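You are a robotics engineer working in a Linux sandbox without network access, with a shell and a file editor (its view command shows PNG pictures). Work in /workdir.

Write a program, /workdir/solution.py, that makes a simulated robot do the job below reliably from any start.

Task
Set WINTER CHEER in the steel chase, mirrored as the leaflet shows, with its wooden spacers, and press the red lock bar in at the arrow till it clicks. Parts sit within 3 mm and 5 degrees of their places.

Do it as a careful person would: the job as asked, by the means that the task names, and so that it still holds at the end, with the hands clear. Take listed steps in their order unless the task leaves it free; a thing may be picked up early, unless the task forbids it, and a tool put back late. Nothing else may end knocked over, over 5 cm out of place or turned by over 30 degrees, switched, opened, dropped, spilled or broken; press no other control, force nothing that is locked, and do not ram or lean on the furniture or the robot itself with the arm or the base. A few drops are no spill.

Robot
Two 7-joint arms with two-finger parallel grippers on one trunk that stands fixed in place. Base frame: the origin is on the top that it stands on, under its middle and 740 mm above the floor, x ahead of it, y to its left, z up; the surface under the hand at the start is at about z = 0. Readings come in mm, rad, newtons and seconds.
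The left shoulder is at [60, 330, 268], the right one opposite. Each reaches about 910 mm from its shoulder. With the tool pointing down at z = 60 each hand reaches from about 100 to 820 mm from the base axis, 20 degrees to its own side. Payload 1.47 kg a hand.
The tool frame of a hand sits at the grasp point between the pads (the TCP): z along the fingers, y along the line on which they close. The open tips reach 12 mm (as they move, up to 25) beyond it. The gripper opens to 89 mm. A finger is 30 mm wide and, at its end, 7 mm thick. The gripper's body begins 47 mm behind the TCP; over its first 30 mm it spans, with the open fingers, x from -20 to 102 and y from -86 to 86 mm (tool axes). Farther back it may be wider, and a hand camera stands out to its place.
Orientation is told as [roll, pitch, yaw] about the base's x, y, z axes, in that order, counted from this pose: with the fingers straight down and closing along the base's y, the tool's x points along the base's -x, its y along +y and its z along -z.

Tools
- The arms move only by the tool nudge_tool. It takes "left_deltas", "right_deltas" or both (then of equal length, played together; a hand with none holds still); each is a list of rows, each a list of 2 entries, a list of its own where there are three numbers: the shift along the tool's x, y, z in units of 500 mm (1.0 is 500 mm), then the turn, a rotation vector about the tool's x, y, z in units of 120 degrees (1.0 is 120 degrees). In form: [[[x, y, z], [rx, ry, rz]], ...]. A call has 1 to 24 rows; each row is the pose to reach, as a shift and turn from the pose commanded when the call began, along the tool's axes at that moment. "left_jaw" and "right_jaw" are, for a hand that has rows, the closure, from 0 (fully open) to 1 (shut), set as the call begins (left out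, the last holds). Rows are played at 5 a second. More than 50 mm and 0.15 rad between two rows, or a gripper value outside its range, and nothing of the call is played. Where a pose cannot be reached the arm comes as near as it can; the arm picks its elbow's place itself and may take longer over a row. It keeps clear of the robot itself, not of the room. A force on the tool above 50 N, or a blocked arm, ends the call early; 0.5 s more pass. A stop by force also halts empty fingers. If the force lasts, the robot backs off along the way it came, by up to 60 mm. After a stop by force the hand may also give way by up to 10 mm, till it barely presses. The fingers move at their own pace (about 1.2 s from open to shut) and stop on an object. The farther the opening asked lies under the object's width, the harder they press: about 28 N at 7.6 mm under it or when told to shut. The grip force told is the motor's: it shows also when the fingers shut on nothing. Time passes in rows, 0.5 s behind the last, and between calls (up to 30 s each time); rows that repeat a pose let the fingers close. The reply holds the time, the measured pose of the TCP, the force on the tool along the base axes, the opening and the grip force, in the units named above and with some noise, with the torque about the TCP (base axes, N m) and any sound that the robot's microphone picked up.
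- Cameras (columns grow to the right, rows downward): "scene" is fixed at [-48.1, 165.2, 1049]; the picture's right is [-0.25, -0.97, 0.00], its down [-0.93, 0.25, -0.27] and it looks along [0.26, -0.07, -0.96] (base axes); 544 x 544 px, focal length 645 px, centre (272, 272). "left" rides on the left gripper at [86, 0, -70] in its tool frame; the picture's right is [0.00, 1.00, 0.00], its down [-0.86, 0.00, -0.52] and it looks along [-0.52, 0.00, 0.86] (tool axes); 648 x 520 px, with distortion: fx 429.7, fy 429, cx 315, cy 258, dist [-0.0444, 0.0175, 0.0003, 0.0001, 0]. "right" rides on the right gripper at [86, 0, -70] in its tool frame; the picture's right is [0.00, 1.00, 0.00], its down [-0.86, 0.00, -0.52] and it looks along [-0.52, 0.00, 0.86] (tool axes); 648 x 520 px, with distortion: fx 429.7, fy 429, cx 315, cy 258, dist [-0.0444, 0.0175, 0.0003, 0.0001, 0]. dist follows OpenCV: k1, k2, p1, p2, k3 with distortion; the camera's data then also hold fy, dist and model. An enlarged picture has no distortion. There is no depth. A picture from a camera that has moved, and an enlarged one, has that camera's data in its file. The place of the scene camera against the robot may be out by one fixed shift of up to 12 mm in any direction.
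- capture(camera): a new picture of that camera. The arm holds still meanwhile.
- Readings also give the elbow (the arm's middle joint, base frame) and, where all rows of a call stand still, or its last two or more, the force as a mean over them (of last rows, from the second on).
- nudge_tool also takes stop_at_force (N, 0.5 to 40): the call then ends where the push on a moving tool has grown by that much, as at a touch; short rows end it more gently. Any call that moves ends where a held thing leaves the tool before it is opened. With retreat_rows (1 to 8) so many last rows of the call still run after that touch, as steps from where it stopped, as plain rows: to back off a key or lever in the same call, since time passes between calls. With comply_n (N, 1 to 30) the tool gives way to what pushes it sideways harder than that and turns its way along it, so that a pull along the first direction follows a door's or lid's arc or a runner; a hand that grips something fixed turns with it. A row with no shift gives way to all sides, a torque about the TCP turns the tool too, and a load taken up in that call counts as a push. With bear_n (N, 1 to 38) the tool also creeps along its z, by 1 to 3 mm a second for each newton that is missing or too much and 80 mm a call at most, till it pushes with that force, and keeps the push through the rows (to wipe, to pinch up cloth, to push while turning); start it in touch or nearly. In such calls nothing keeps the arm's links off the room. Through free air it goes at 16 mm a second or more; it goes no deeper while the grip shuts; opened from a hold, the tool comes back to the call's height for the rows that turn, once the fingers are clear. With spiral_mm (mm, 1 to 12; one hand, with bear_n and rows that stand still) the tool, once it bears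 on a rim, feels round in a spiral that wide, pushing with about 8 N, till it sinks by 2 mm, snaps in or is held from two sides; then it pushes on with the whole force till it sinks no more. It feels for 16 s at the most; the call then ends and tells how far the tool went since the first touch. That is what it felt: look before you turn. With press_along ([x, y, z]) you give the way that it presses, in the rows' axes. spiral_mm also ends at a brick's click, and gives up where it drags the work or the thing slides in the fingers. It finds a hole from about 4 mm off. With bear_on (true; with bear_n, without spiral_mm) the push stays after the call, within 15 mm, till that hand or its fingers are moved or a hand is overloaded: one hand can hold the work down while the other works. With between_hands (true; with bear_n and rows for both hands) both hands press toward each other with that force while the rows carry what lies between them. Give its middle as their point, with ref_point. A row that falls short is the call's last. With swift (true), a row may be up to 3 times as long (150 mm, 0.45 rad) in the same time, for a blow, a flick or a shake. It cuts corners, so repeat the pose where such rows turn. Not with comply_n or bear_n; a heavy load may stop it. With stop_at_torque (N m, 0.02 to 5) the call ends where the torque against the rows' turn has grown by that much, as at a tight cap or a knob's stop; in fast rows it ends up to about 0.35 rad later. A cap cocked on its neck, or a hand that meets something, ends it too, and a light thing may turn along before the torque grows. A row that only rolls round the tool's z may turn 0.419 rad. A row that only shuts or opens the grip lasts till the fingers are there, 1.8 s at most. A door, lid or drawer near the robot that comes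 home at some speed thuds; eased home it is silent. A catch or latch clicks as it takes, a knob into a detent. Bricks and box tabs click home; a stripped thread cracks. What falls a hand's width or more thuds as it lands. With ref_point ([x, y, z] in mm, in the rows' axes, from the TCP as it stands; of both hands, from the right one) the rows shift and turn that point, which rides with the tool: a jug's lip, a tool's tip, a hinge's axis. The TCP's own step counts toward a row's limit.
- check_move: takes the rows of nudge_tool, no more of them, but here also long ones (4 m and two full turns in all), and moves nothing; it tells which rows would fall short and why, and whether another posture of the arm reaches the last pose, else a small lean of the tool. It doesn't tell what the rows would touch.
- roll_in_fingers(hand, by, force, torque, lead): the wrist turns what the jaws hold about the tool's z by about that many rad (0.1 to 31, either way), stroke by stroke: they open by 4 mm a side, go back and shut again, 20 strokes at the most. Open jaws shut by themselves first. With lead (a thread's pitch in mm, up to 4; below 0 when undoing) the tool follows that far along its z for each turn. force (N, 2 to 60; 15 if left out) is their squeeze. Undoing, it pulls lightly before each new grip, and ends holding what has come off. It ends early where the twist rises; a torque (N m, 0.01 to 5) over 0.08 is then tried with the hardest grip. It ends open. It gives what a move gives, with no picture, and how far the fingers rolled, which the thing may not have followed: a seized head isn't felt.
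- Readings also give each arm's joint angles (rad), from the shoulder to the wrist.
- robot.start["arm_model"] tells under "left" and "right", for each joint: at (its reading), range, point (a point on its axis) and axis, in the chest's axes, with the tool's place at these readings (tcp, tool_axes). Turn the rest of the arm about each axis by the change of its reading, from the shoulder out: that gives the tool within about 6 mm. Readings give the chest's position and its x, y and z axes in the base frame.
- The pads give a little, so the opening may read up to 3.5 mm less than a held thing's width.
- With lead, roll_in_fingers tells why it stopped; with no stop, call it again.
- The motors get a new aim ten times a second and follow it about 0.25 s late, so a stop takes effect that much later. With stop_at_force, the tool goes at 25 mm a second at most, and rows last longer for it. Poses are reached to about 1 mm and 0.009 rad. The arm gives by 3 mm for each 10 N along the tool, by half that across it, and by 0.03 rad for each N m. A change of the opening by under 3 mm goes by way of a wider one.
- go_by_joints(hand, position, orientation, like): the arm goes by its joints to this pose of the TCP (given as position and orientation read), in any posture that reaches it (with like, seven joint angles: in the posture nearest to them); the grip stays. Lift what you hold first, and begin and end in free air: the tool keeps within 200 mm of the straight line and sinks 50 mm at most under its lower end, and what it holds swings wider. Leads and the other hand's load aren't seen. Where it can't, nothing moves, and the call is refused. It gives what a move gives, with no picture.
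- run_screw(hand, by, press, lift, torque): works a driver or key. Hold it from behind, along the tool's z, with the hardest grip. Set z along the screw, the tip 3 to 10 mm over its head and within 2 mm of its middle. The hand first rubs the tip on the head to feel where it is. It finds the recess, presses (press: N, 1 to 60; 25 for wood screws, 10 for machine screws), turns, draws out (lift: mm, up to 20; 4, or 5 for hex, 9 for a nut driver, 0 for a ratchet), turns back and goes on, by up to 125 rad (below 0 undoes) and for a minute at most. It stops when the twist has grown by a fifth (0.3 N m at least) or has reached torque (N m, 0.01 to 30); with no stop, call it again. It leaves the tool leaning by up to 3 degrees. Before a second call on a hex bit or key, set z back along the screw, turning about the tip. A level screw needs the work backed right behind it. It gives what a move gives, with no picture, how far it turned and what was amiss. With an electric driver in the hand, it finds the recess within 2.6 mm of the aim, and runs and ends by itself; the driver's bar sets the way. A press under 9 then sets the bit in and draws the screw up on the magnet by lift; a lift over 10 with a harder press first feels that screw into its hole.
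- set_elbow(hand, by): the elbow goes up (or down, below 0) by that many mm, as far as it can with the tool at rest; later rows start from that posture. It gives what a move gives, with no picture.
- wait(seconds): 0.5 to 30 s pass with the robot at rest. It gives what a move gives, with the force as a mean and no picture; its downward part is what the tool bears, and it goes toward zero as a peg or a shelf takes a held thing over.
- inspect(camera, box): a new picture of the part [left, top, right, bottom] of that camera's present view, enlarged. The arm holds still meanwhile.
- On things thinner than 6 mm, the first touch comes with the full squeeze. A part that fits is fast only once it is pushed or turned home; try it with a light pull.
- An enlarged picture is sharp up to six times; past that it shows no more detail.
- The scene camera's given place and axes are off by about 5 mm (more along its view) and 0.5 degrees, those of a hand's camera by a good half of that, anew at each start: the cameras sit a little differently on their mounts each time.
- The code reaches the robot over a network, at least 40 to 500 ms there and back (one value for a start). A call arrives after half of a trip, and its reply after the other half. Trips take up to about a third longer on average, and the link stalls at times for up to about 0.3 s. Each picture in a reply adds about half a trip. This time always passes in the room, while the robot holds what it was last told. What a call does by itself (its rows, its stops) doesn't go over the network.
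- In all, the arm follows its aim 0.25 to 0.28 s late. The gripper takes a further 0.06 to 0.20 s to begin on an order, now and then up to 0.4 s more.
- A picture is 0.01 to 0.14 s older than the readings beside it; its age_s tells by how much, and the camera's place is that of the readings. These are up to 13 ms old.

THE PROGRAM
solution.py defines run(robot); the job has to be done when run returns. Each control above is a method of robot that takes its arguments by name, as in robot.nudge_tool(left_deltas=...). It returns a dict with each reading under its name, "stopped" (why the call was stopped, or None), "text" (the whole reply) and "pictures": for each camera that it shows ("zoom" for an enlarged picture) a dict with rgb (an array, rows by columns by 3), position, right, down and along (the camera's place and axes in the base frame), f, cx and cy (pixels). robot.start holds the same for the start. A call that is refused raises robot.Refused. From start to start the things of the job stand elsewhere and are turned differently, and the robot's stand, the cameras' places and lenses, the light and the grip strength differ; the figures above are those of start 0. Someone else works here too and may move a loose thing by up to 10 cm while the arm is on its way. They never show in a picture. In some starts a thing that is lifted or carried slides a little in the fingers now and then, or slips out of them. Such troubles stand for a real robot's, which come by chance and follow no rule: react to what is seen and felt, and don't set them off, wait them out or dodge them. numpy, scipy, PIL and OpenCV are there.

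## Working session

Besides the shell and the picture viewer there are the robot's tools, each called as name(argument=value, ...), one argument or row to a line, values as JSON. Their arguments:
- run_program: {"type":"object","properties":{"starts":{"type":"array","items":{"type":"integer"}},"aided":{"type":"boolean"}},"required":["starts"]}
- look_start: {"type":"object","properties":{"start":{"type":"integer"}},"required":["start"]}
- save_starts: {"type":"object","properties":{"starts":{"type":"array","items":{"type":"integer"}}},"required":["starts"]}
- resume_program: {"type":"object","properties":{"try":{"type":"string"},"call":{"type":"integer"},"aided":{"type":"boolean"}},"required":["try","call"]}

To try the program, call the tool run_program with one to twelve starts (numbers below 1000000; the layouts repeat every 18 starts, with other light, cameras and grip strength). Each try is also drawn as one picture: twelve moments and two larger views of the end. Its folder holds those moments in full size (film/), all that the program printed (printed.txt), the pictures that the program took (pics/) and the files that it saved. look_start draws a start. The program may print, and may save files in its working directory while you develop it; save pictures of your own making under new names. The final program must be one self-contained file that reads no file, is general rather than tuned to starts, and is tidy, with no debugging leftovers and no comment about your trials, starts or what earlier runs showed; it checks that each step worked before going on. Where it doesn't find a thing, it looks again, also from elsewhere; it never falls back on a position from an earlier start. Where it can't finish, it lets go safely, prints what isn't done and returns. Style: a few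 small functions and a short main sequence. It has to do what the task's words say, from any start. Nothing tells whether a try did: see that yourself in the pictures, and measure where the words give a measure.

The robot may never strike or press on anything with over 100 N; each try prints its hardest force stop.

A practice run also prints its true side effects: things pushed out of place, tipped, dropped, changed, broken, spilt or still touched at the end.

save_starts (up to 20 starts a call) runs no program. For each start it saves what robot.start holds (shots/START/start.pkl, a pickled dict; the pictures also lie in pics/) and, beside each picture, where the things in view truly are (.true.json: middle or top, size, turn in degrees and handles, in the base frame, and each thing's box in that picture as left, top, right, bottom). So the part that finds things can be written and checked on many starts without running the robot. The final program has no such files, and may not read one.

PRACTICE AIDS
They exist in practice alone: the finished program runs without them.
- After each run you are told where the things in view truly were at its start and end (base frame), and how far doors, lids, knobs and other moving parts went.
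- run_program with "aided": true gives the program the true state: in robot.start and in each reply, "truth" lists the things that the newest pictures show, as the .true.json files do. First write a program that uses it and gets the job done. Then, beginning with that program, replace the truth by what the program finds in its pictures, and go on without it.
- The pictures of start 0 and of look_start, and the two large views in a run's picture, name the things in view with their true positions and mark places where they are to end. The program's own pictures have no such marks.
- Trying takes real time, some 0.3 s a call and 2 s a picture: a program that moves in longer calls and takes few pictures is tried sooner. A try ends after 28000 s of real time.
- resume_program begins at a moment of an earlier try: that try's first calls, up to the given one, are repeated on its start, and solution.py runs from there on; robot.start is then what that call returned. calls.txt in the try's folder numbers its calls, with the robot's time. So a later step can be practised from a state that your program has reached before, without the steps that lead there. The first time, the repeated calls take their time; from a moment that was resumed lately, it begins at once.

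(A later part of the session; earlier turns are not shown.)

```bash
cd /workdir; cat src/a_head.py src/b_shapes.py src/c_arm.py
```

```text
"""Set WINTER CHEER in the steel chase and lock it with the red bar.

Lengths are in mm and angles in rad. A pose is a 4 x 4 matrix in the base frame.
"""
import collections
import contextlib
import functools
import heapq
import itertools
import re
from dataclasses import dataclass, field, replace

import cv2
import numpy as np
from scipy import ndimage
from scipy.spatial.transform import Rotation

RANDOM = np.random.default_rng(0)


class Trouble(Exception):
    """A step did not work out."""


class NotFound(Trouble):
    """A part was not seen anywhere."""


# ---------------------------------------------------------------- geometry

X, Y, Z = range(3)


def turn(axis, angle):
    """Pose (or array of poses) turned about one coordinate axis."""
    angle = np.asarray(angle, float)
    i, j = (axis + 1) % 3, (axis + 2) % 3
    pose = np.zeros(angle.shape + (4, 4))
    pose[..., axis, axis] = pose[..., 3, 3] = 1
    pose[..., i, i] = pose[..., j, j] = np.cos(angle)
    pose[..., j, i] = np.sin(angle)
    pose[..., i, j] = -pose[..., j, i]
    return pose


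def shift(x=0.0, y=0.0, z=0.0):
    pose = np.eye(4)
    pose[:3, 3] = x, y, z
    return pose


def flat(x, y, z, yaw):
    return shift(x, y, z) @ turn(Z, yaw)


def twist(step):
    """Pose of a shift and a rotation vector."""
    pose = shift(*step[:3])
    pose[:3, :3] = cv2.Rodrigues(np.array(step[3:], float))[0]
    return pose


def untwist(pose):
    return np.r_[pose[:3, 3], Rotation.from_matrix(pose[:3, :3]).as_rotvec()]


def inv(pose):
    return np.linalg.inv(pose)


def apply(pose, points):
    points = np.asarray(points, float)
    return points @ np.swapaxes(pose[..., :3, :3], -1, -2) + (pose[:3, 3] if pose.ndim == 2 else pose[..., None, :3, 3])


def yaw_of(pose):
    return np.arctan2(pose[1, 0], pose[0, 0])


def norm(vectors):
    return np.sqrt((vectors * vectors).sum(-1))


def grid(*axes):
    return np.stack(np.meshgrid(*axes, indexing="ij"), -1).reshape(-1, len(axes)).astype(float)


def box_distance(points, low, high):
    """Distance of points from a box, below zero inside it."""
    out = np.maximum(np.subtract(low, points), np.subtract(points, high))
    return norm(np.maximum(out, 0)) + np.minimum(out.max(-1), 0)


def box_crossed(eye, points, low, high, beyond=False):
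    """Whether the line of sight to each point passes through a box before it gets there (or beyond it)."""
    rays = points - eye
    length = norm(rays)
    slope = length[:, None] / np.where(rays == 0, 1e-9, rays)
    first, second = (np.add(low, 0.05) - eye) * slope, (np.subtract(high, 0.05) - eye) * slope
    enter, leave = np.minimum(first, second).max(1), np.maximum(first, second).min(1)
    return (enter < leave) & (beyond | (enter < length))


# ---------------------------------------------------------------- the parts

GLYPHS = {  # outlines of the mirrored letters, as x y pairs; F, M and U are spares
    "W": "-18.2 19 -9.3 19 -6.8 -4.9 -4.2 19 4.2 19 6.8 -4.9 9.3 19 18.2 19 13.2 -19 2.3 -19 0 -.7 -2.3 -19 -13.2 -19",
    "I": "-4.4 19 4.4 19 4.4 -19 -4.4 -19",
    "N": "-11.2 19 -2.4 19 -2.4 .9 2 19 11.2 19 11.2 -19 2.3 -19 2.3 .1 -2.4 -19 -11.2 -19",
    "T": "-9.9 19 9.9 19 9.9 11.8 4.5 11.8 4.5 -19 -4.5 -19 -4.5 11.8 -9.9 11.8",
    "E": "-8.9 19 9.35 19 9.35 -19 -9.35 -19 -9.35 -11.8 .2 -11.8 .2 -2.8 -8.5 -2.8 -8.5 4.2 .2 4.2 .2 11.8 -8.9 11.8",
    "R": "11.15 19 11.15 -19 1.9 -19 1.9 -1.5 -.8 -2.1 -1.7 -4.3 -1.7 -19 -10.6 -19 -10.6 -4.8 -9.6 -1 -6.7 .9 "
         "-10.2 3.5 -11.15 8.4 -10.8 12.8 -9.4 16.5 -6.8 18.4 -3 19 | 1.9 12.1 -1.3 11.8 -2.4 8.4 -1.3 5.2 1.9 4.9",
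    "C": "-11 4 -11 9 -10.3 13.4 -8.2 16.5 -4.8 18.4 0 19 4.8 18.4 8.2 16.5 10.3 13.4 11 9 11 -9 10.3 -13.4 8.2 -16.5 "
         "4.8 -18.4 0 -19 -4.8 -18.4 -8.2 -16.5 -10.3 -13.4 -11 -9 -11 -2.65 -2.25 -2.65 -2.25 -9.5 -1.6 -11.6 0 -12.3 "
         "1.6 -11.6 2.25 -9.5 2.25 9.5 1.6 11.7 0 12.4 -1.6 11.7 -2.25 9.5 -2.25 4",
    "H": "-11.2 19 -2.25 19 -2.25 5.4 2.25 5.4 2.25 19 11.2 19 11.2 -19 2.25 -19 2.25 -1.6 -2.25 -1.6 -2.25 -19 "
         "-11.2 -19",
    "F": "-9.1 19 9.1 19 9.1 -19 0 -19 0 -1.7 -8.7 -1.7 -8.7 5.5 0 5.5 0 11.7 -9.1 11.7",
    "M": "-17.85 19 -3.85 19 0 -4 3.85 19 17.85 19 17.85 -19 9.6 -19 9.6 8.3 4 -19 -4 -19 -9.6 8.3 -9.6 -19 -17.85 -19",
    "U": "-11 19 -2.3 19 -2.3 -9.5 -1.6 -11.6 0 -12.3 1.6 -11.6 2.3 -9.5 2.3 19 11 19 11 -8 10.3 -13 8.2 -16.4 "
         "4.8 -18.4 0 -19 -4.8 -18.4 -8.2 -16.4 -10.3 -13 -11 -8"}
LETTER_LENGTH, LETTER_BODY, LETTER_HEIGHT = 42.0, 20.4, 23.0
FLOOR, RIM, POCKET = 8.0, 16.0, np.array([85.6, 51.8])  # the chase's heights, and half the size of its opening
ARROW = np.array([(-100, -12), (-88, 0), (-100, 12)])
# Weights on log R, G and B that bring out a colour.
RED, OCHRE, TAN, WHITE, WOOD = (1, -1.8, 0.8), (-1, 1.8, -0.8), (0, 1, -1), (0, 0, 1), (1, 0, -1)


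def rectangle(low, high):
    return grid((low[X], high[X]), (low[Y], high[Y]))[[0, 2, 3, 1]]


def prism_edges(outline, low, high, spacing, least=0):
    """Rows of point, direction and the two face normals, along the edges of an anticlockwise outline's prism."""
    up, rows = np.array([0, 0, 1.0]), []
    corners = np.c_[outline, np.full(len(outline), low)]
    sides = np.roll(corners, -1, 0) - corners
    normals = np.cross(sides, up) / norm(sides)[:, None]
    for corner, side, normal, before in zip(corners, sides, normals, np.roll(normals, 1, 0)):
        rise = (high - low) * up
        for start, way, face in ((corner, side, -up), (corner + rise, side, up), (corner, rise, before)):
            count = max(int(norm(way) / spacing), least)
            rows += [(start + way * (i + 0.7) / (count + 0.4), way / norm(way), normal, face) for i in range(count)]
    return np.array(rows)


class Shape:
    """A part made of boxes. Its frame stands in the middle of its foot, turned like the chase once it is set."""

    def __init__(self, name, boxes, colour, symmetric=False):
        self.name, self.boxes, self.colour, self.symmetric = name, np.array(boxes, float), colour, symmetric
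        self.corners = np.concatenate([grid(*box.T) for box in self.boxes])
        self.size = np.ptp(self.corners, axis=0)
        self.solids, self.upright, self.roll = self.boxes, self, 0.0
        spacing = 1.2 + self.size.max() / 70
        self.edges = np.concatenate([prism_edges(rectangle(*box), *box[:, Z], spacing, 9) for box in self.boxes])
        self.plan = grid(*[np.linspace(-r, r, round(2 * r / spacing) + 1) for r in self.size[:2] / 2 + 4.4], [0])
        self.outside = np.min([box_distance(self.plan[:, :2], *box[:, :2]) for box in self.boxes], 0)

    def distance(self, points):
        return np.min([box_distance(points, *box) for box in self.solids], 0)

    def covers(self, eye, points, beyond=False):
        return np.any([box_crossed(eye, points, *box, beyond) for box in self.boxes], 0)

    def pattern(self, eye):
        """Points that show the part's colour (1) and points that do not (0), seen from the eye."""
        face, ring = self.plan[self.outside < -0.5], self.plan[self.outside > 0.5]
        tops = [high[Z] * (box_distance(face[:, :2], low[:2], high[:2]) < 0) for low, high in self.boxes]
        face[:, Z] = np.max(tops, 0)
        ring = np.r_[ring, ring + (0, 0, self.boxes[0, 1, Z])]
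        ring = ring[~self.covers(eye, ring, beyond=True)]
        return np.r_[face, ring], np.r_[np.ones(len(face)), np.zeros(len(ring))]

    def edge_weights(self, eye):
        """How much each edge point counts, seen from the eye; edges at the foot lie in shadow."""
        points = self.edges[:, 0]
        facing = np.einsum("nfi,ni->nf", self.edges[:, 2:], eye - points) > 0
        return facing.any(1) * ~self.covers(eye, points) * np.where(points[:, Z] > 0, 1, 0.3)


class Letter(Shape):
    """A tan block with a dark letter raised on it."""

    def __init__(self, name):
        outlines = [np.array(text.split(), float).reshape(-1, 2)[::-1] for text in GLYPHS[name].split("|")]
        half = np.array([max(outlines[0][:, X].max() + 2, 7), LETTER_LENGTH / 2])
        super().__init__(name, [((*-half, 0), (*half, LETTER_BODY))], TAN, symmetric=name in "IN")
        self.edges = np.concatenate([self.edges] + [prism_edges(o, LETTER_BODY, LETTER_HEIGHT, 2) for o in outlines])
        self.ink = cv2.fillPoly(np.zeros((300, 300), np.uint8), [np.int32(o * 5 + 150.5) for o in outlines], 1)
        self.ink = cv2.erode(self.ink, np.ones((3, 3), np.uint8)) > 0
        self.plan = self.plan[self.outside < -0.5]
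        self.solids = np.r_[self.boxes, [((*2 - half, LETTER_BODY), (*half - 2, LETTER_HEIGHT))]]

    def inked(self, points):
        column, row = np.clip(points[:, :2] * 5 + 150.5, 0, 299).astype(int).T
        return self.ink[row, column]

    def covers(self, eye, points, beyond=False):
        rays = (eye - points) / np.maximum(eye[Z] - points[:, 2:], 1e-3)
        heights = np.linspace(LETTER_BODY + 1, LETTER_HEIGHT, 3)
        behind = [self.inked(points + rays * (z - points[:, 2:])) for z in heights]
        return super().covers(eye, points, beyond) | (np.any(behind, 0) & (points[:, Z] < LETTER_BODY + 1))

    def pattern(self, eye):
        dark, light = self.plan[self.inked(self.plan)] + (0, 0, LETTER_HEIGHT), self.plan + (0, 0, LETTER_BODY)
        light = light[~self.inked(light) & ~self.covers(eye, light)]
        return np.r_[light, dark], np.r_[np.ones(len(light)), np.zeros(len(dark))]

    def edge_weights(self, eye):
        points = self.edges[:, 0]
        crease = (np.einsum("nfi,ni->nf", self.edges[:, 2:], eye - points) > 0).all(1)
        return super().edge_weights(eye) * np.where(crease, 0.5 * (points[:, Z] <= LETTER_BODY), 1)


class Chase(Shape):
    """The steel frame, known by its outer edges and its arrow."""

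    def __init__(self):
        super().__init__("chase", [((-100.6, -66.8, 0), (100.6, 66.8, RIM))], WHITE)
        arrow = prism_edges(ARROW, RIM - 1, RIM + 0.2, 1.5)
        self.edges = np.r_[self.edges, arrow[arrow[:, 0, Z] > RIM]]
        self.plan, self.outside = self.plan[self.outside > -8], self.outside[self.outside > -8]

    def distance(self, points):
        return np.maximum(super().distance(points), -box_distance(points, (*-POCKET, FLOOR), (*POCKET, 1000)))


class Fallen(Shape):
    """A part that lies on another face than its foot. Rolling its +x side up brings it nearer to standing."""

    def __init__(self, upright, fall):
        boxes = np.sort(apply(fall, upright.boxes), 1).round(6)
        boxes -= (*boxes[0].mean(0)[:2], boxes[:, 0, Z].min())
        super().__init__(upright.name, boxes, RED if upright.colour == RED else OCHRE, symmetric=len(boxes) == 1)
        width, _, height = np.ptp(boxes[0], axis=0)
        self.upright, self.roll = upright, 0.0 if upright is BAR else np.arctan2(width, height) + 0.26


@functools.cache
def fallen_shapes(shape):
    quarter_turns = {BAR: [(1, 1)], LOCK: [(1, 0), (1, 2), (2, 0)], SPACER: [(1, 0), (1, 1)]}
    ways = quarter_turns.get(shape, [(1, 0), (1, 1), (2, 0)])
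    return [Fallen(shape, turn(Y, tip * np.pi / 2) @ turn(Z, yaw * np.pi / 2)) for tip, yaw in ways]


LETTERS = {name: Letter(name) for name in GLYPHS}
SPACER = Shape("spacer", [((-7.4, -21, 0), (7.4, 21, 18))], RED, symmetric=True)
BAR = Shape("spacing bar", [((-77.4, -9, 0), (77.4, 9, 15))], RED, symmetric=True)
LOCK = Shape("lock bar", [((0, -51.5, 0), (16, 51.5, 20)), ((-16, -14, 8), (0, 14, 20))], RED)
CHASE = Chase()


@dataclass(eq=False)
class Part:
    shape: Shape
    pose: np.ndarray
    likeness: float = 0.0  # how well its pattern matched
    support: float = 0.0  # the share of its edges that were found
    misses: int = 0  # how often a step with it has failed

    @property
    def score(self):
        return (self.likeness + self.support) / 2

    @property
    def top(self):
        return apply(self.pose, (0, 0, self.shape.size[Z]))

    @property
    def middle(self):
        return apply(self.pose, self.shape.boxes[0].mean(0))

    @property
    def corners(self):
        return apply(self.pose, self.shape.corners)

    @property
    def outline(self):
        return apply(self.pose, self.shape.edges[:, 0])

    def distance(self, points):
        return self.shape.distance(apply(inv(self.pose), points))

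    def covers(self, eye, points, beyond=False):
        return self.shape.covers(apply(inv(self.pose), eye), apply(inv(self.pose), points), beyond)


# ---------------------------------------------------------------- the arms' build

DOWN = turn(Y, np.pi)
SHOULDERS = {"left": (60, 330, 268), "right": (60, -330, 268)}
JOINT_SIGNS = {"left": np.array([-1, 1, -1, 1, -1, 1, -1]), "right": np.ones(7)}
JOINT_OFFSETS = [(0, 0, 0), (0, 0, 0), (0, 0, 293), (52.5, 0, 0), (-77.5, 0, 342.5), (0, 0, 0), (-76, 0, 246.8)]
JOINT_LOW = np.array([-1.4, -1.5, -1.7, 0.6, -1.9, 0.1, -2.8])
JOINT_HIGH = np.array([2.1, 1.5, 1.9, 3.04, 1.9, 2.3, 2.8])
PARKED = np.array([1.3, 0.1, -1.3, 0.8, 0, 2.1, 0])
RAISED = np.array([0.1, -0.2, 0, 1.0, 0, 1.5, 0])
CAPSULES = [  # link, one end, other end, radius, number of spheres
    (0, (0, 0, -250), (0, 0, 0), 62, 7), (1, (0, 80, 0), (0, 80, 110), 54, 3), (1, (0, 0, 115), (0, 0, 225), 50, 3),
    (3, (0, 25, 0), (0, -80, 0), 55, 3), (3, (-40, -75, 50), (-77, -70, 100), 53, 2),
    (3, (-77, 0, 100), (-77, 0, 200), 49, 3), (4, (0, -45, -80), (0, -50, 0), 47, 3),
    (5, (0, 0, 0), (-76, 0, 0), 49, 3), (5, (-76, 0, 45), (-76, 0, 90), 46, 2),
    (6, (0, -20, -115), (0, 20, -115), 40, 2), (6, (0, -26, -72), (0, 26, -72), 32, 3),
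    (6, (-38, 0, -95), (-38, 0, -120), 24, 2), (6, (55, 0, -105), (92, 0, -80), 22, 2)]
SPHERES = [(link, np.linspace(a, b, n)) for link, a, b, _, n in CAPSULES]
RADII = np.r_[np.repeat([c[3] for c in CAPSULES], [c[4] for c in CAPSULES]), [14, 17, 16] * 2]
UPPER_ARM, ELBOW, HAND = slice(0, 13), slice(10, 21), slice(21, None)
ELBOW_PLAY = 25  # the arm picks its elbow's place itself
MAST = np.r_[[(0, 0, 25)], np.linspace((0, 0, 110), (-190, 0, 800), 20)]
MAST_RADII = np.r_[56, [24] * 20]
MAST_PLATE = (-110, -26, 86), (73, 26, 107)
FULL_OPENING = 89.0


def tip_depth(opening):
    """How far the finger tips reach beyond the TCP."""
    return np.interp(opening, [0, 17, 30, 41, 49, 58, 67, 78, 89], [24.5, 25.3, 24.9, 24, 23.1, 21.5, 19.4, 16.3, 12.2])


def link_poses(side, joints):
    angles = joints * JOINT_SIGNS[side] + [0, 0, 0, 0, 0, 0, np.pi]
    poses = [shift(*SHOULDERS[side])]
    for j, offset in enumerate(JOINT_OFFSETS):
        poses.append(poses[-1] @ shift(*offset) @ turn(Y if j % 2 else Z, angles[..., j]))
    return poses[1:]


def arm_spheres(side, joints, opening):
    """Centres of the spheres, of RADII, that cover an arm."""
    links = link_poses(side, joints)
    tip = tip_depth(opening)
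    finger = np.array([(0, 44 + opening / 3, tip - 75), (0, opening / 2 + 9, tip - 46), (0, opening / 2 + 2, tip - 17)])
    parts = SPHERES + [(6, finger), (6, finger * (1, -1, 1))]
    mirror = (1, JOINT_SIGNS[side][0], 1)
    return np.concatenate([apply(links[link], centres * mirror) for link, centres in parts], -2)


def postures(side, tool):
    """Joint angles that put the tool at this pose, sampled over the last joint's range."""
    q7, wrist, lean = grid(np.arange(-2.8, 2.8, 0.04), (1, -1), (1, -1)).T
    hand = tool @ turn(Z, -q7 - np.pi) @ inv(shift(*JOINT_OFFSETS[6]))
    reach = np.einsum("nij,ni->nj", hand[:, :3, :3], hand[:, :3, 3] - SHOULDERS[side])
    (ax, _, az), (bx, _, bz) = np.add(*JOINT_OFFSETS[2:4]), JOINT_OFFSETS[4]
    upper, lower = np.hypot(ax, az), np.hypot(bx, bz)
    with np.errstate(invalid="ignore"):
        bend = np.arccos((norm(reach) ** 2 - upper ** 2 - lower ** 2) / (2 * upper * lower))
        q4 = bend + np.arctan2(ax, az) - np.arctan2(bx, bz)
        across, along = bx + ax * np.cos(q4) - az * np.sin(q4), bz + ax * np.sin(q4) + az * np.cos(q4)
        rx, ry, rz = reach.T
        q6 = np.arctan2(-rx, rz) + wrist * np.arccos(along / np.hypot(rx, rz))
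        q5 = np.arctan2(-ry * across, (rx * np.cos(q6) + rz * np.sin(q6)) * across)
        arm = hand @ turn(Y, -q6) @ turn(Z, -q5) @ turn(Y, -q4)
        q2 = lean * np.arccos(arm[:, 2, 2])
        q1 = np.arctan2(lean * arm[:, 1, 2], lean * arm[:, 0, 2])
        q3 = np.arctan2(lean * arm[:, 2, 1], -lean * arm[:, 2, 0])
        joints = (np.c_[q1, q2, q3, q4, q5, q6, q7] * JOINT_SIGNS[side] + np.pi) % (2 * np.pi) - np.pi
        return joints[((joints > JOINT_LOW) & (joints < JOINT_HIGH)).all(1)]


# ---------------------------------------------------------------- moving without touching

MAT_SIZE = np.array([281.0, 662.0])
LEAFLET_HEIGHT, LEAFLET_LEAN = 268, 0.51
CLUTTER = 36  # nothing that lies on the table or in the chase is higher


@dataclass
class Room:
    """What stands round the work. Until it has been seen, it is taken to be as near as it can be."""
    wall: np.ndarray = field(default_factory=lambda: shift(y=-475))  # its y points into the room
    leaflet: np.ndarray = field(default_factory=lambda: shift(400))  # the middle of its foot, x pointing behind it
    leaflet_half: float = 2000.0
    mat: np.ndarray = field(default_factory=lambda: shift(300))

    def distance(self, points):
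        depth, along, height = np.moveaxis(apply(inv(self.leaflet), points), -1, 0)
        face = np.maximum(height * np.sin(LEAFLET_LEAN) - depth * np.cos(LEAFLET_LEAN), height - LEAFLET_HEIGHT)
        leaflet = box_distance(np.stack([face, along], -1), (-1e4, -self.leaflet_half), (0, self.leaflet_half))
        next_place = box_distance(apply(inv(self.mat), points), (-150, MAT_SIZE[Y] / 2 + 160, 0), (500, 2000, 270))
        back_wall = 200 - depth
        return np.minimum.reduce([apply(inv(self.wall), points)[..., Y], leaflet, next_place, back_wall])

    def ground(self, points):
        """Height of the mat or of the bare table under points."""
        return np.where((abs(apply(inv(self.mat), points)[..., :2]) < MAT_SIZE / 2).all(-1), 0.0, -2.0)


def sphere_gap(centres, radii, others, other_radii):
    gaps = norm(centres[..., :, None, :] - others[..., None, :, :]) - radii[:, None] - other_radii
    return gaps.min((-1, -2))


class Arm:
    """One arm with its gripper, camera and latest readings."""

    def __init__(self, robot, side, room):
        self.robot, self.side, self.room = robot, side, room
        self.other = None
        self.load = np.zeros((0, 3))  # corners of what it holds, in the tool's frame
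        self.camera_fix = np.zeros(7)
        self.read(robot.start)

    def read(self, reply, commanded=None):
        self.reply = reply
        self.tool = shift(*reply[self.side + "_position"])
        self.tool[:3, :3] = Rotation.from_euler("xyz", reply[self.side + "_orientation"]).as_matrix() @ DOWN[:3, :3]
        self.joints = np.array(reply[self.side + "_joint angles"])
        self.force = np.array(reply[self.side + "_ft_force"])  #DEBUG
        self.opening, self.squeeze = reply[self.side + "_width"], reply[self.side + "_grip_force"]
        reached = commanded is not None and not reply["stopped"] and norm(untwist(inv(commanded) @ self.tool)) < 3
        self.commanded = commanded if reached else self.tool

    def call(self, control, **arguments):
        try:
            return getattr(self.robot, control)(**arguments)
        except self.robot.Refused as refusal:
            raise Trouble(f"{control} was refused for the {self.side} arm: {refusal}") from None

    def spheres(self):
        return arm_spheres(self.side, self.joints, self.opening)

    def clearance(self, joints, opening=None, other_joints=PARKED):
        """Least gap to the room and to the robot itself, for each row of joint angles."""
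        own = arm_spheres(self.side, joints, self.opening if opening is None else opening)
        others = np.r_[arm_spheres(self.other.side, other_joints, FULL_OPENING), MAST]
        body = np.concatenate([own, apply(link_poses(self.side, joints)[6], self.load)], -2)
        radii = np.r_[RADII, np.full(len(self.load), 2)]
        fixed = np.minimum(self.room.distance(body), box_distance(body, *MAST_PLATE))
        fixed[:, ELBOW] -= ELBOW_PLAY
        return np.minimum.reduce([
            (fixed - radii).min(-1), (own[:, 7:-6, Z] - RADII[7:-6]).min(-1) - CLUTTER + 8,
            sphere_gap(body, radii, others, np.r_[RADII, MAST_RADII]),
            sphere_gap(own[:, HAND], RADII[HAND], own[:, UPPER_ARM], RADII[UPPER_ARM])])

    def best_posture(self, tools, opening=None, like=None):
        """Cost and joint angles of the best posture for the first of some nearby tool poses, or None."""
        joints = postures(self.side, tools[0])
        cost = joints ** 2 @ (0.15, 0.1, 0.25, 0, 0.25, 0, 0.05) + (0 if like is None else norm(joints - like) ** 2)
        order = np.argsort(cost)[:70]
        joints, cost, gap = joints[order], cost[order], np.inf
        for tool in tools:
            there = postures(self.side, tool)
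            if not len(joints) or not len(there):
                return None
            steps = norm(joints[:, None] - there)
            gap = np.minimum(gap, np.where(steps.min(1) < 0.9, self.clearance(there[steps.argmin(1)], opening), -1))
        cost = np.where(gap > 7, cost + np.maximum(30 - gap, 0) / 10, np.inf)
        return (cost.min(), joints[cost.argmin()]) if np.isfinite(cost.min()) else None

    def lowest(self, joints):
        """Height of the lowest finger tip or held corner."""
        reach = self.opening / 2 + 7
        tips = grid((-15, 15), (-reach, reach), [tip_depth(self.opening)])
        return apply(link_poses(self.side, joints)[6], np.r_[tips, self.load])[..., Z].min(-1)

    def stages(self, start, goal):
        """Postures along a leg, so close that the arm goes straight from each to the next. A load stays low."""
        first, middle, last = link_poses(self.side, np.linspace(start, goal, 3))[6]
        bulge = norm((middle - (first + last) / 2)[:3, 3] * (1, 1, 2))
        count = 1 + int(np.sqrt(bulge / (14 if len(self.load) else 90)))
        way = np.linspace(start, goal, count + 1)
        for i in range(1, count) if len(self.load) else ():
            tool, line = link_poses(self.side, way[i])[6], first + (last - first) * i / count
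            tool[:3, :3] = Rotation.align_vectors(line[:3, Z], tool[:3, Z])[0].as_matrix() @ tool[:3, :3]
            for pull in (1, (0, 0, 1)):
                if found := self.best_posture([shift(*(line - tool)[:3, 3] * pull) @ tool], like=way[i]):
                    way[i] = found[1]
                    break
        return way

    def leg_is_free(self, start, goal):
        pairs = itertools.pairwise(self.stages(start, goal))
        way = np.concatenate([np.linspace(a, b, 4 + int(abs(b - a).max() / 0.06)) for a, b in pairs])
        gap, low = self.clearance(way, other_joints=self.other.joints), self.lowest(way)
        return gap.min() > min(12, gap[0], gap[-1]) - 1.5 and low.min() > min(CLUTTER + 2, low[0], low[-1]) - 2

    def detours(self, goal):
        """Postures by way of which the goal may be reached, each with a cost for its height."""
        middle = (self.joints + goal) / 2
        ends = [link_poses(self.side, joints)[6] for joints in (self.joints, middle, goal)]
        ends[1][Z, 3] = (ends[0][Z, 3] + ends[2][Z, 3]) / 2
        for (like, tool), rise in itertools.product(zip((self.joints, middle, goal), ends), (8, 70, 200)):
            hub = tool.copy()
            hub[:2, 3] = 290, SHOULDERS[self.side][Y] / 6
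            for pose in (tool, hub):
                found = self.best_posture([shift(z=rise) @ pose], like=like)
                if found:
                    yield found[1], rise / 100
        yield np.r_[RAISED[:6], middle[6]], 4
        scattered = np.clip(RANDOM.normal(np.linspace(self.joints, goal, 300), 0.4), JOINT_LOW + 0.1, JOINT_HIGH - 0.1)
        room = np.minimum(self.clearance(scattered, other_joints=self.other.joints), self.lowest(scattered) - CLUTTER)
        for joints in RANDOM.permutation(scattered[room > 25])[:25]:
            yield joints, 5

    def route(self, goal):
        """Postures to pass, joined by free straight legs in joint space."""
        if self.leg_is_free(self.joints, goal):
            return [goal]
        nodes = [(self.joints, 0), (goal, 0), *self.detours(goal)]
        queue, reached = [(0, 0, [0])], set()
        while queue:
            _, cost, way = heapq.heappop(queue)
            here = nodes[way[-1]][0]
            if way[-1] in reached or (len(way) > 1 and not self.leg_is_free(nodes[way[-2]][0], here)):
                continue
            if way[-1] == 1:
                return [nodes[i][0] for i in way[1:]]
            reached.add(way[-1])
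            for i, (joints, toll) in enumerate(nodes):
                further = cost + norm(joints - here) + toll + 0.3
                heapq.heappush(queue, (further + norm(goal - joints), further, way + [i]))
        raise Trouble(f"the {self.side} arm has no free way")

    def run_leg(self, goal):
        for joints in self.stages(self.joints, goal)[1:]:
            tool = link_poses(self.side, joints)[6]
            angles = Rotation.from_matrix((tool @ DOWN)[:3, :3]).as_euler("xyz")
            self.read(self.call("go_by_joints", hand=self.side, position=tool[:3, 3].tolist(),
                                orientation=angles.tolist(), like=joints.tolist()), tool)
            log('leg', self.side, self.reply['clock'], ps(self.tool), 'off', abs(joints - self.joints).max(), 'err', self.tool[:3, 3] - tool[:3, 3], 'w', self.opening, extra(self.reply))  #DEBUG
            if self.reply["stopped"]:
                raise Trouble(self.reply["stopped"])

    def park(self):
        if abs(self.joints - PARKED).max() > 0.6:
            for joints in self.route(PARKED):
                self.run_leg(joints)

    def travel(self, goal):
        """Move through free air to a posture, with the other arm out of the way."""
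        self.other.park()
        for joints in self.route(goal):
            self.run_leg(joints)

    def nudge(self, step, row_length=20.0, rest=0, opening=None, **options):
        """Shift and turn the tool by a step in its own axes. Tells whether it got there."""
        count = int(np.clip(np.ceil(max(norm(step[:3]) / row_length, norm(step[3:]) / 0.1)), 1, 24 - rest))
        unit = np.reshape(step, (2, 3)) / [[500], [np.radians(120)]]
        options[self.side + "_deltas"] = [(unit * min((i + 1) / count, 1)).tolist() for i in range(count + rest)]
        if opening is not None:
            options[self.side + "_jaw"] = float(np.clip(1 - opening / FULL_OPENING, 0, 1))
        self.read(self.call("nudge_tool", **options), self.commanded @ twist(step))
        log('nudge', self.side, self.reply['clock'], step[:3], '->', ps(self.tool), 'err', self.tool[:3, 3] - self.commanded[:3, 3], 'F', self.force, 'w', self.opening, self.reply[self.side + '_grip_force'], extra(self.reply))  #DEBUG
        return self.commanded is not self.tool

    def move(self, tool, **options):
        """Move the tool straight to a nearby pose."""
        return self.nudge(untwist(inv(self.commanded) @ tool), **options)

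    def rise(self):
        """Lift the hand straight up until it is above everything on the table."""
        if (missing := CLUTTER + 6 - self.lowest(self.joints)) > 2:
            self.move(shift(z=missing) @ self.commanded, row_length=12)

    def set_opening(self, opening):
        if abs(opening - self.opening) > 1:
            self.nudge(np.zeros(6), rest=2, opening=opening)

    def picture(self, box=None):
        """A new view from the hand's camera, enlarged to a box if one is given."""
        if box is None:
            reply = self.call("capture", camera=self.side)
        else:
            reply = self.call("inspect", camera=self.side, box=[int(edge) for edge in box])
        view = View(reply["pictures"][self.side if box is None else "zoom"], self)
        keep(view, reply)  #DEBUG
        return view
```

```bash
cd /workdir; cat src/d_view.py
```

```text
# ---------------------------------------------------------------- pictures

CAMERA = shift(86, 0, -70) @ turn(Y, -0.5432) @ turn(Z, np.pi / 2)  # a hand camera in its tool's frame
FOCAL, CENTRE, PICTURE = 429.5, np.array([315, 258]), np.array([648, 520])
SHADE, CONTRAST = 0.6, 0.05  # the share of brightness that edges disregard, and the change that makes a clear edge


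class View:
    """A picture of a hand camera, with where the camera and the robot were."""

    def __init__(self, picture, arm):
        self.raw, self.side, self.fix = picture, arm.side, np.array(arm.camera_fix)  #DEBUG
        self.rgb = np.ascontiguousarray(picture["rgb"])
        self.tool, self.opening = arm.tool.copy(), arm.opening
        axes = Rotation.from_matrix(np.transpose([picture[key] for key in ("right", "down", "along")]))
        self.tool[:3, :3] = axes.as_matrix() @ CAMERA[:3, :3].T
        self.robot = np.r_[arm.spheres(), arm.other.spheres()]
        self.told_focal = np.array([picture["f"], picture.get("fy", picture["f"])])
        self.centre = np.array([picture["cx"], picture["cy"]]) - 0.5
        self.radial = picture.get("dist", (0, 0))[:2]
        self.correct(arm.camera_fix)

    def correct(self, fix):
        """Apply a calibration: the camera's shift and turn on its mount, and the error of its focal length."""
        self.camera = self.tool @ CAMERA @ twist(fix[:6])
        self.eye, self.focal = self.camera[:3, 3], self.told_focal * (1 + fix[6])

    def pixels(self, points):
        local = (points - self.eye) @ self.camera[:3, :3]
        ray = local[..., :2] / np.maximum(local[..., 2:], 1e-3)
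        square = np.minimum((ray * ray).sum(-1, keepdims=True), 4)
        return ray * (1 + square * (self.radial[0] + square * self.radial[1])) * self.focal + self.centre

    def point(self, pixels, height):
        """Where the rays through pixels are at this height."""
        ray = (pixels - self.centre) / self.focal
        square = (ray * ray).sum(-1, keepdims=True)
        ray = ray / (1 + square * (self.radial[0] + square * self.radial[1]))
        ray = np.concatenate([ray, np.ones_like(square)], -1) @ self.camera[:3, :3].T
        return self.eye + ray * (height - self.eye[Z]) / ray[..., 2:]

    def scale(self, point):
        """Pixels to the mm at a point."""
        return self.focal[0] / max((point - self.eye) @ self.camera[:3, Z], 30)

    def shows(self, points, parts=()):
        """Which points lie in the picture and are hidden neither by the fingers nor by these parts."""
        pixels = self.pixels(points)
        seen = ((pixels > 2) & (pixels < np.array(self.rgb.shape[1::-1]) - 3)).all(1)
        half = self.opening / 2
        finger = np.array([(-17, half + 1.5, -60), (17, half + 17, tip_depth(self.opening) + 1)])
        for box in (finger, np.sort(finger * (1, -1, 1), 0)):
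            seen &= ~box_crossed(apply(inv(self.tool), self.eye), apply(inv(self.tool), points), *box)
        for part in parts:
            if (part.distance(points) < 40).any():
                seen &= ~part.covers(self.eye, points)
        return seen

    def levels(self, sigma):
        """The logarithm of the blurred picture."""
        return np.log(cv2.GaussianBlur(self.rgb.astype(np.float32), (0, 0), sigma) + 12)

    def colour(self, weights, sigma):
        return self.levels(sigma) @ np.float32(weights)


def sample(image, pixels):
    pixels = np.clip(pixels, -1e4, 1e4).astype(np.float32)
    return cv2.remap(image, pixels[..., 0], pixels[..., 1], cv2.INTER_LINEAR, borderMode=cv2.BORDER_REPLICATE)


def blur_for(pixels):
    """One of a few blur widths, suited to samples that many pixels apart."""
    return 0.6 * 1.5 ** max(round(np.log(pixels * 0.8) / np.log(1.5)), 0)


def match(view, shape, pose, reach=0.0, step=1.5, others=()):
    """The part shifted across the table, by up to reach, to where its pattern matches best."""
    points, labels = shape.pattern(apply(inv(pose), view.eye))
    points = apply(pose, points)
    seen = view.shows(points, others)
    for other in others:
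        if other.shape.colour == shape.colour == RED:
            unmistaken = seen & ((labels > 0) | ~other.covers(view.eye, points, beyond=True))
            seen = unmistaken if unmistaken[labels == 0].sum() >= 15 else seen
    if seen @ labels <= labels.sum() / 2 or seen[labels == 0].sum() < 8:
        return Part(shape, pose)
    points, labels, middle = points[seen], labels[seen] - labels[seen].mean(), points.mean(0)
    steps = np.arange(-(reach // step), reach // step + 1) * step
    shifts = grid(steps, steps, [0])
    pixels = view.pixels(points) + (view.pixels(middle + shifts) - view.pixels(middle))[:, None]
    values = sample(view.colour(shape.colour, blur_for(0.7 * step * view.scale(middle))), pixels)
    low, high = [values[:, group].mean(1, keepdims=True) for group in (labels < 0, labels > 0)]
    values = np.clip(values, low, high)
    likeness = values @ np.float32(labels) / (len(labels) * labels.std() * np.hypot(values.std(1), 0.02))
    return Part(shape, shift(*shifts[likeness.argmax()]) @ pose, likeness.max())


def edge_offsets(view, part, reach, others=()):
    """Points on a part's edges, with the direction across, the offset in the picture, the weight and the contrast."""
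    weights = part.shape.edge_weights(apply(inv(part.pose), view.eye))
    points = apply(part.pose, part.shape.edges[:, 0])
    used = (weights > 0) & view.shows(points, others)
    points, along = points[used], part.shape.edges[used, 1] @ part.pose[:3, :3].T
    across = np.cross(along, points - view.eye)
    across /= norm(across)[:, None]
    if not used.any():
        return points, across, np.zeros(0), np.zeros(0), np.zeros(0)
    scale = view.scale(points.mean(0))
    step = max(reach, 2 / scale) / 7
    places = np.arange(-8, 9)
    image = view.levels(blur_for(step * scale))
    lines = points[:, None] + places[:, None] * step * across[:, None]
    profile = sum(sample(image, view.pixels(lines + slide * along[:, None])) for slide in (-0.6, 0, 0.6)) / 3
    profile -= SHADE * profile.mean(2, keepdims=True)
    change = norm(profile[:, 2:] - profile[:, :-2])
    best = (change * np.exp(-(places[1:-1] / 6.0) ** 2))[:, 1:-1].argmax(1)
    before, peak, after = change[np.arange(len(best))[:, None], best[:, None] + np.arange(3)].T
    fine = np.clip((after - before) / np.maximum(2 * (2 * peak - before - after), 1e-6), -1, 1)
    contrast = np.minimum(peak / min(step * scale, 1) / CONTRAST, 1)
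    return points, across, (places[best + 2] + fine) * step, weights[used], contrast


def twist_rows(pose, points, across):
    """How a small shift and turn in the axes of a pose moves points across their edges."""
    across = across @ pose[:3, :3]
    return np.c_[across, np.cross(apply(inv(pose), points), across)]


def robust_step(rows, offsets, weights, tolerance, freedom, pull):
    """Least-squares step that discounts outliers, drawn toward pull as far as the rows leave it open."""
    stiffness, step = 1 / np.square(freedom), np.zeros(len(freedom))
    for width in (3, 1.5, 1, 1):
        weighted = rows.T * weights / (tolerance * (1 + ((offsets - rows @ step) / (width * tolerance)) ** 2)) ** 2
        step = np.linalg.solve(weighted @ rows + np.diag(stiffness), weighted @ offsets + stiffness * pull)
    return step


# How freely a fit may shift and turn a part, along and about its axes.
LYING, RESTING = (9, 9, 0.15, 0.006, 0.006, 0.3), (9, 9, 0.7, 0.04, 0.04, 0.3)
FREE, TUMBLED = (7, 7, 2, 0.1, 0.1, 0.2), (9, 9, 9, 0.3, 0.3, 0.3)
NEAR, FAR = (1.6, 1, 0.7), (4, 2.5, 1.6, 1, 0.7)  # how far from its edges a fit looks, round by round


def fit(view, part, freedom=LYING, reaches=FAR[1:], others=(), more_views=()):
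    """The part moved so that its edges lie on those in the picture."""
    fitted, views = Part(part.shape, part.pose), [view, *more_views]
    for reach in reaches:
        edges = [edge_offsets(each, fitted, reach, others) for each in views]
        points, across, offsets, weights, contrast = map(np.concatenate, zip(*edges))
        if len(points) < 12:
            return Part(part.shape, part.pose)
        tolerance = max(0.4 * reach, 0.6 / view.scale(points.mean(0)))
        rows = twist_rows(fitted.pose, points, across)
        step = robust_step(rows, offsets, weights * contrast, tolerance, freedom, untwist(inv(fitted.pose) @ part.pose))
        fitted.pose = fitted.pose @ twist(step)
        fitted.support = np.average((abs(offsets - rows @ step) < tolerance) * contrast, weights=weights)
    matches = [match(each, part.shape, fitted.pose, step=0.5, others=others) for each in views]
    fitted.likeness = np.median([each.likeness for each in matches])
    return fitted


def best_of(parts):
    return max(parts, key=lambda part: part.score)


def relocate(view, part, others=()):
    """The best fit of a part that may have shifted or tilted a little."""
    shifted = match(view, part.shape, part.pose, 9, others=others)
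    guesses = (part, NEAR), (part, FAR), (shifted, FAR)
    found = best_of(fit(view, guess, FREE, reaches, others) for guess, reaches in guesses)
    if found.support < 0.7:
        top = shift(z=part.shape.size[Z])
        tilts = [top @ turn(axis, angle) @ inv(top) for axis in (X, Y) for angle in (-0.45, -0.2, 0.2, 0.45)]
        starts = [match(view, part.shape, shifted.pose @ tilt, 5, others=others) for tilt in tilts]
        tilted = best_of(fit(view, start, FREE, FAR, others) for start in starts)
        if tilted.score > found.score + 0.03:
            return tilted
    return found


def rough_calibration(views, letter):
    """The letter's pose and the camera's sideways shift that agree best with where each view has its pattern."""
    rows = [np.c_[view.camera[:2, :2].T, -np.eye(2)] for view in views]
    offsets = [(match(view, letter.shape, letter.pose, 28).top - letter.top) @ view.camera[:3, :2] for view in views]
    x, y, *sideways = np.linalg.lstsq(np.concatenate(rows), np.concatenate(offsets), rcond=None)[0]
    return shift(x, y) @ letter.pose, np.r_[sideways, np.zeros(5)]


def calibrate(views, letter):
    """The camera correction with which a letter lies at one place in all views, and how well the worst agrees."""
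    first, fix = rough_calibration(views, letter)
    letter, freedom = Part(letter.shape, first), np.r_[1, 1, 1, 0.003, 0.003, 0.003, 0.005, LYING]
    for reach in (*FAR, 0.7):
        system = []
        for view in views:
            view.correct(fix)
            points, across, offsets, weights, contrast = edge_offsets(view, letter, reach)
            mount = -twist_rows(view.camera, points, across)
            zoom = -(mount[:, :2] * apply(inv(view.camera), points)[:, :2]).sum(1)
            system.append(np.c_[mount, zoom, twist_rows(letter.pose, points, across), offsets, weights * contrast])
        system = np.concatenate(system)
        pull = np.r_[-fix, untwist(inv(letter.pose) @ first)]
        step = robust_step(system[:, :-2], system[:, -2], system[:, -1], 0.4 * reach, freedom, pull)
        fix, letter.pose = fix + step[:7], letter.pose @ twist(step[7:])
    return fix, min(match(view, letter.shape, letter.pose, step=0.5).likeness for view in views)


def hidden(eye, points, centres, radii):
    """Whether one of the spheres stands between the eye and each point."""
    rays, ways = points - eye, centres - eye
    along = np.clip(rays @ ways.T / (rays * rays).sum(-1)[:, None], 0, 1)
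    return (norm(along[..., None] * rays[:, None] - ways) < radii).any(1)


def in_sight(camera, spheres, points):
    """Which points a hand camera sees well: from above, past the fingers and past the robot."""
    local = apply(inv(camera), points)
    pixels = local[:, :2] / np.maximum(local[:, 2:], 1) * FOCAL + CENTRE
    rays = camera[:3, 3] - points
    seen = ((pixels > 35) & (pixels < (610, 300))).all(1) & (rays[:, Z] > 0.77 * norm(rays))
    centres, radii = np.r_[spheres, MAST, [(45, 0, 96)]], np.r_[RADII, RADII, MAST_RADII, 30] + 8
    far = norm(centres - camera[:3, 3]) > 150
    seen[seen] = ~hidden(camera[:3, 3], points[seen], centres[far], radii[far])
    return seen
```

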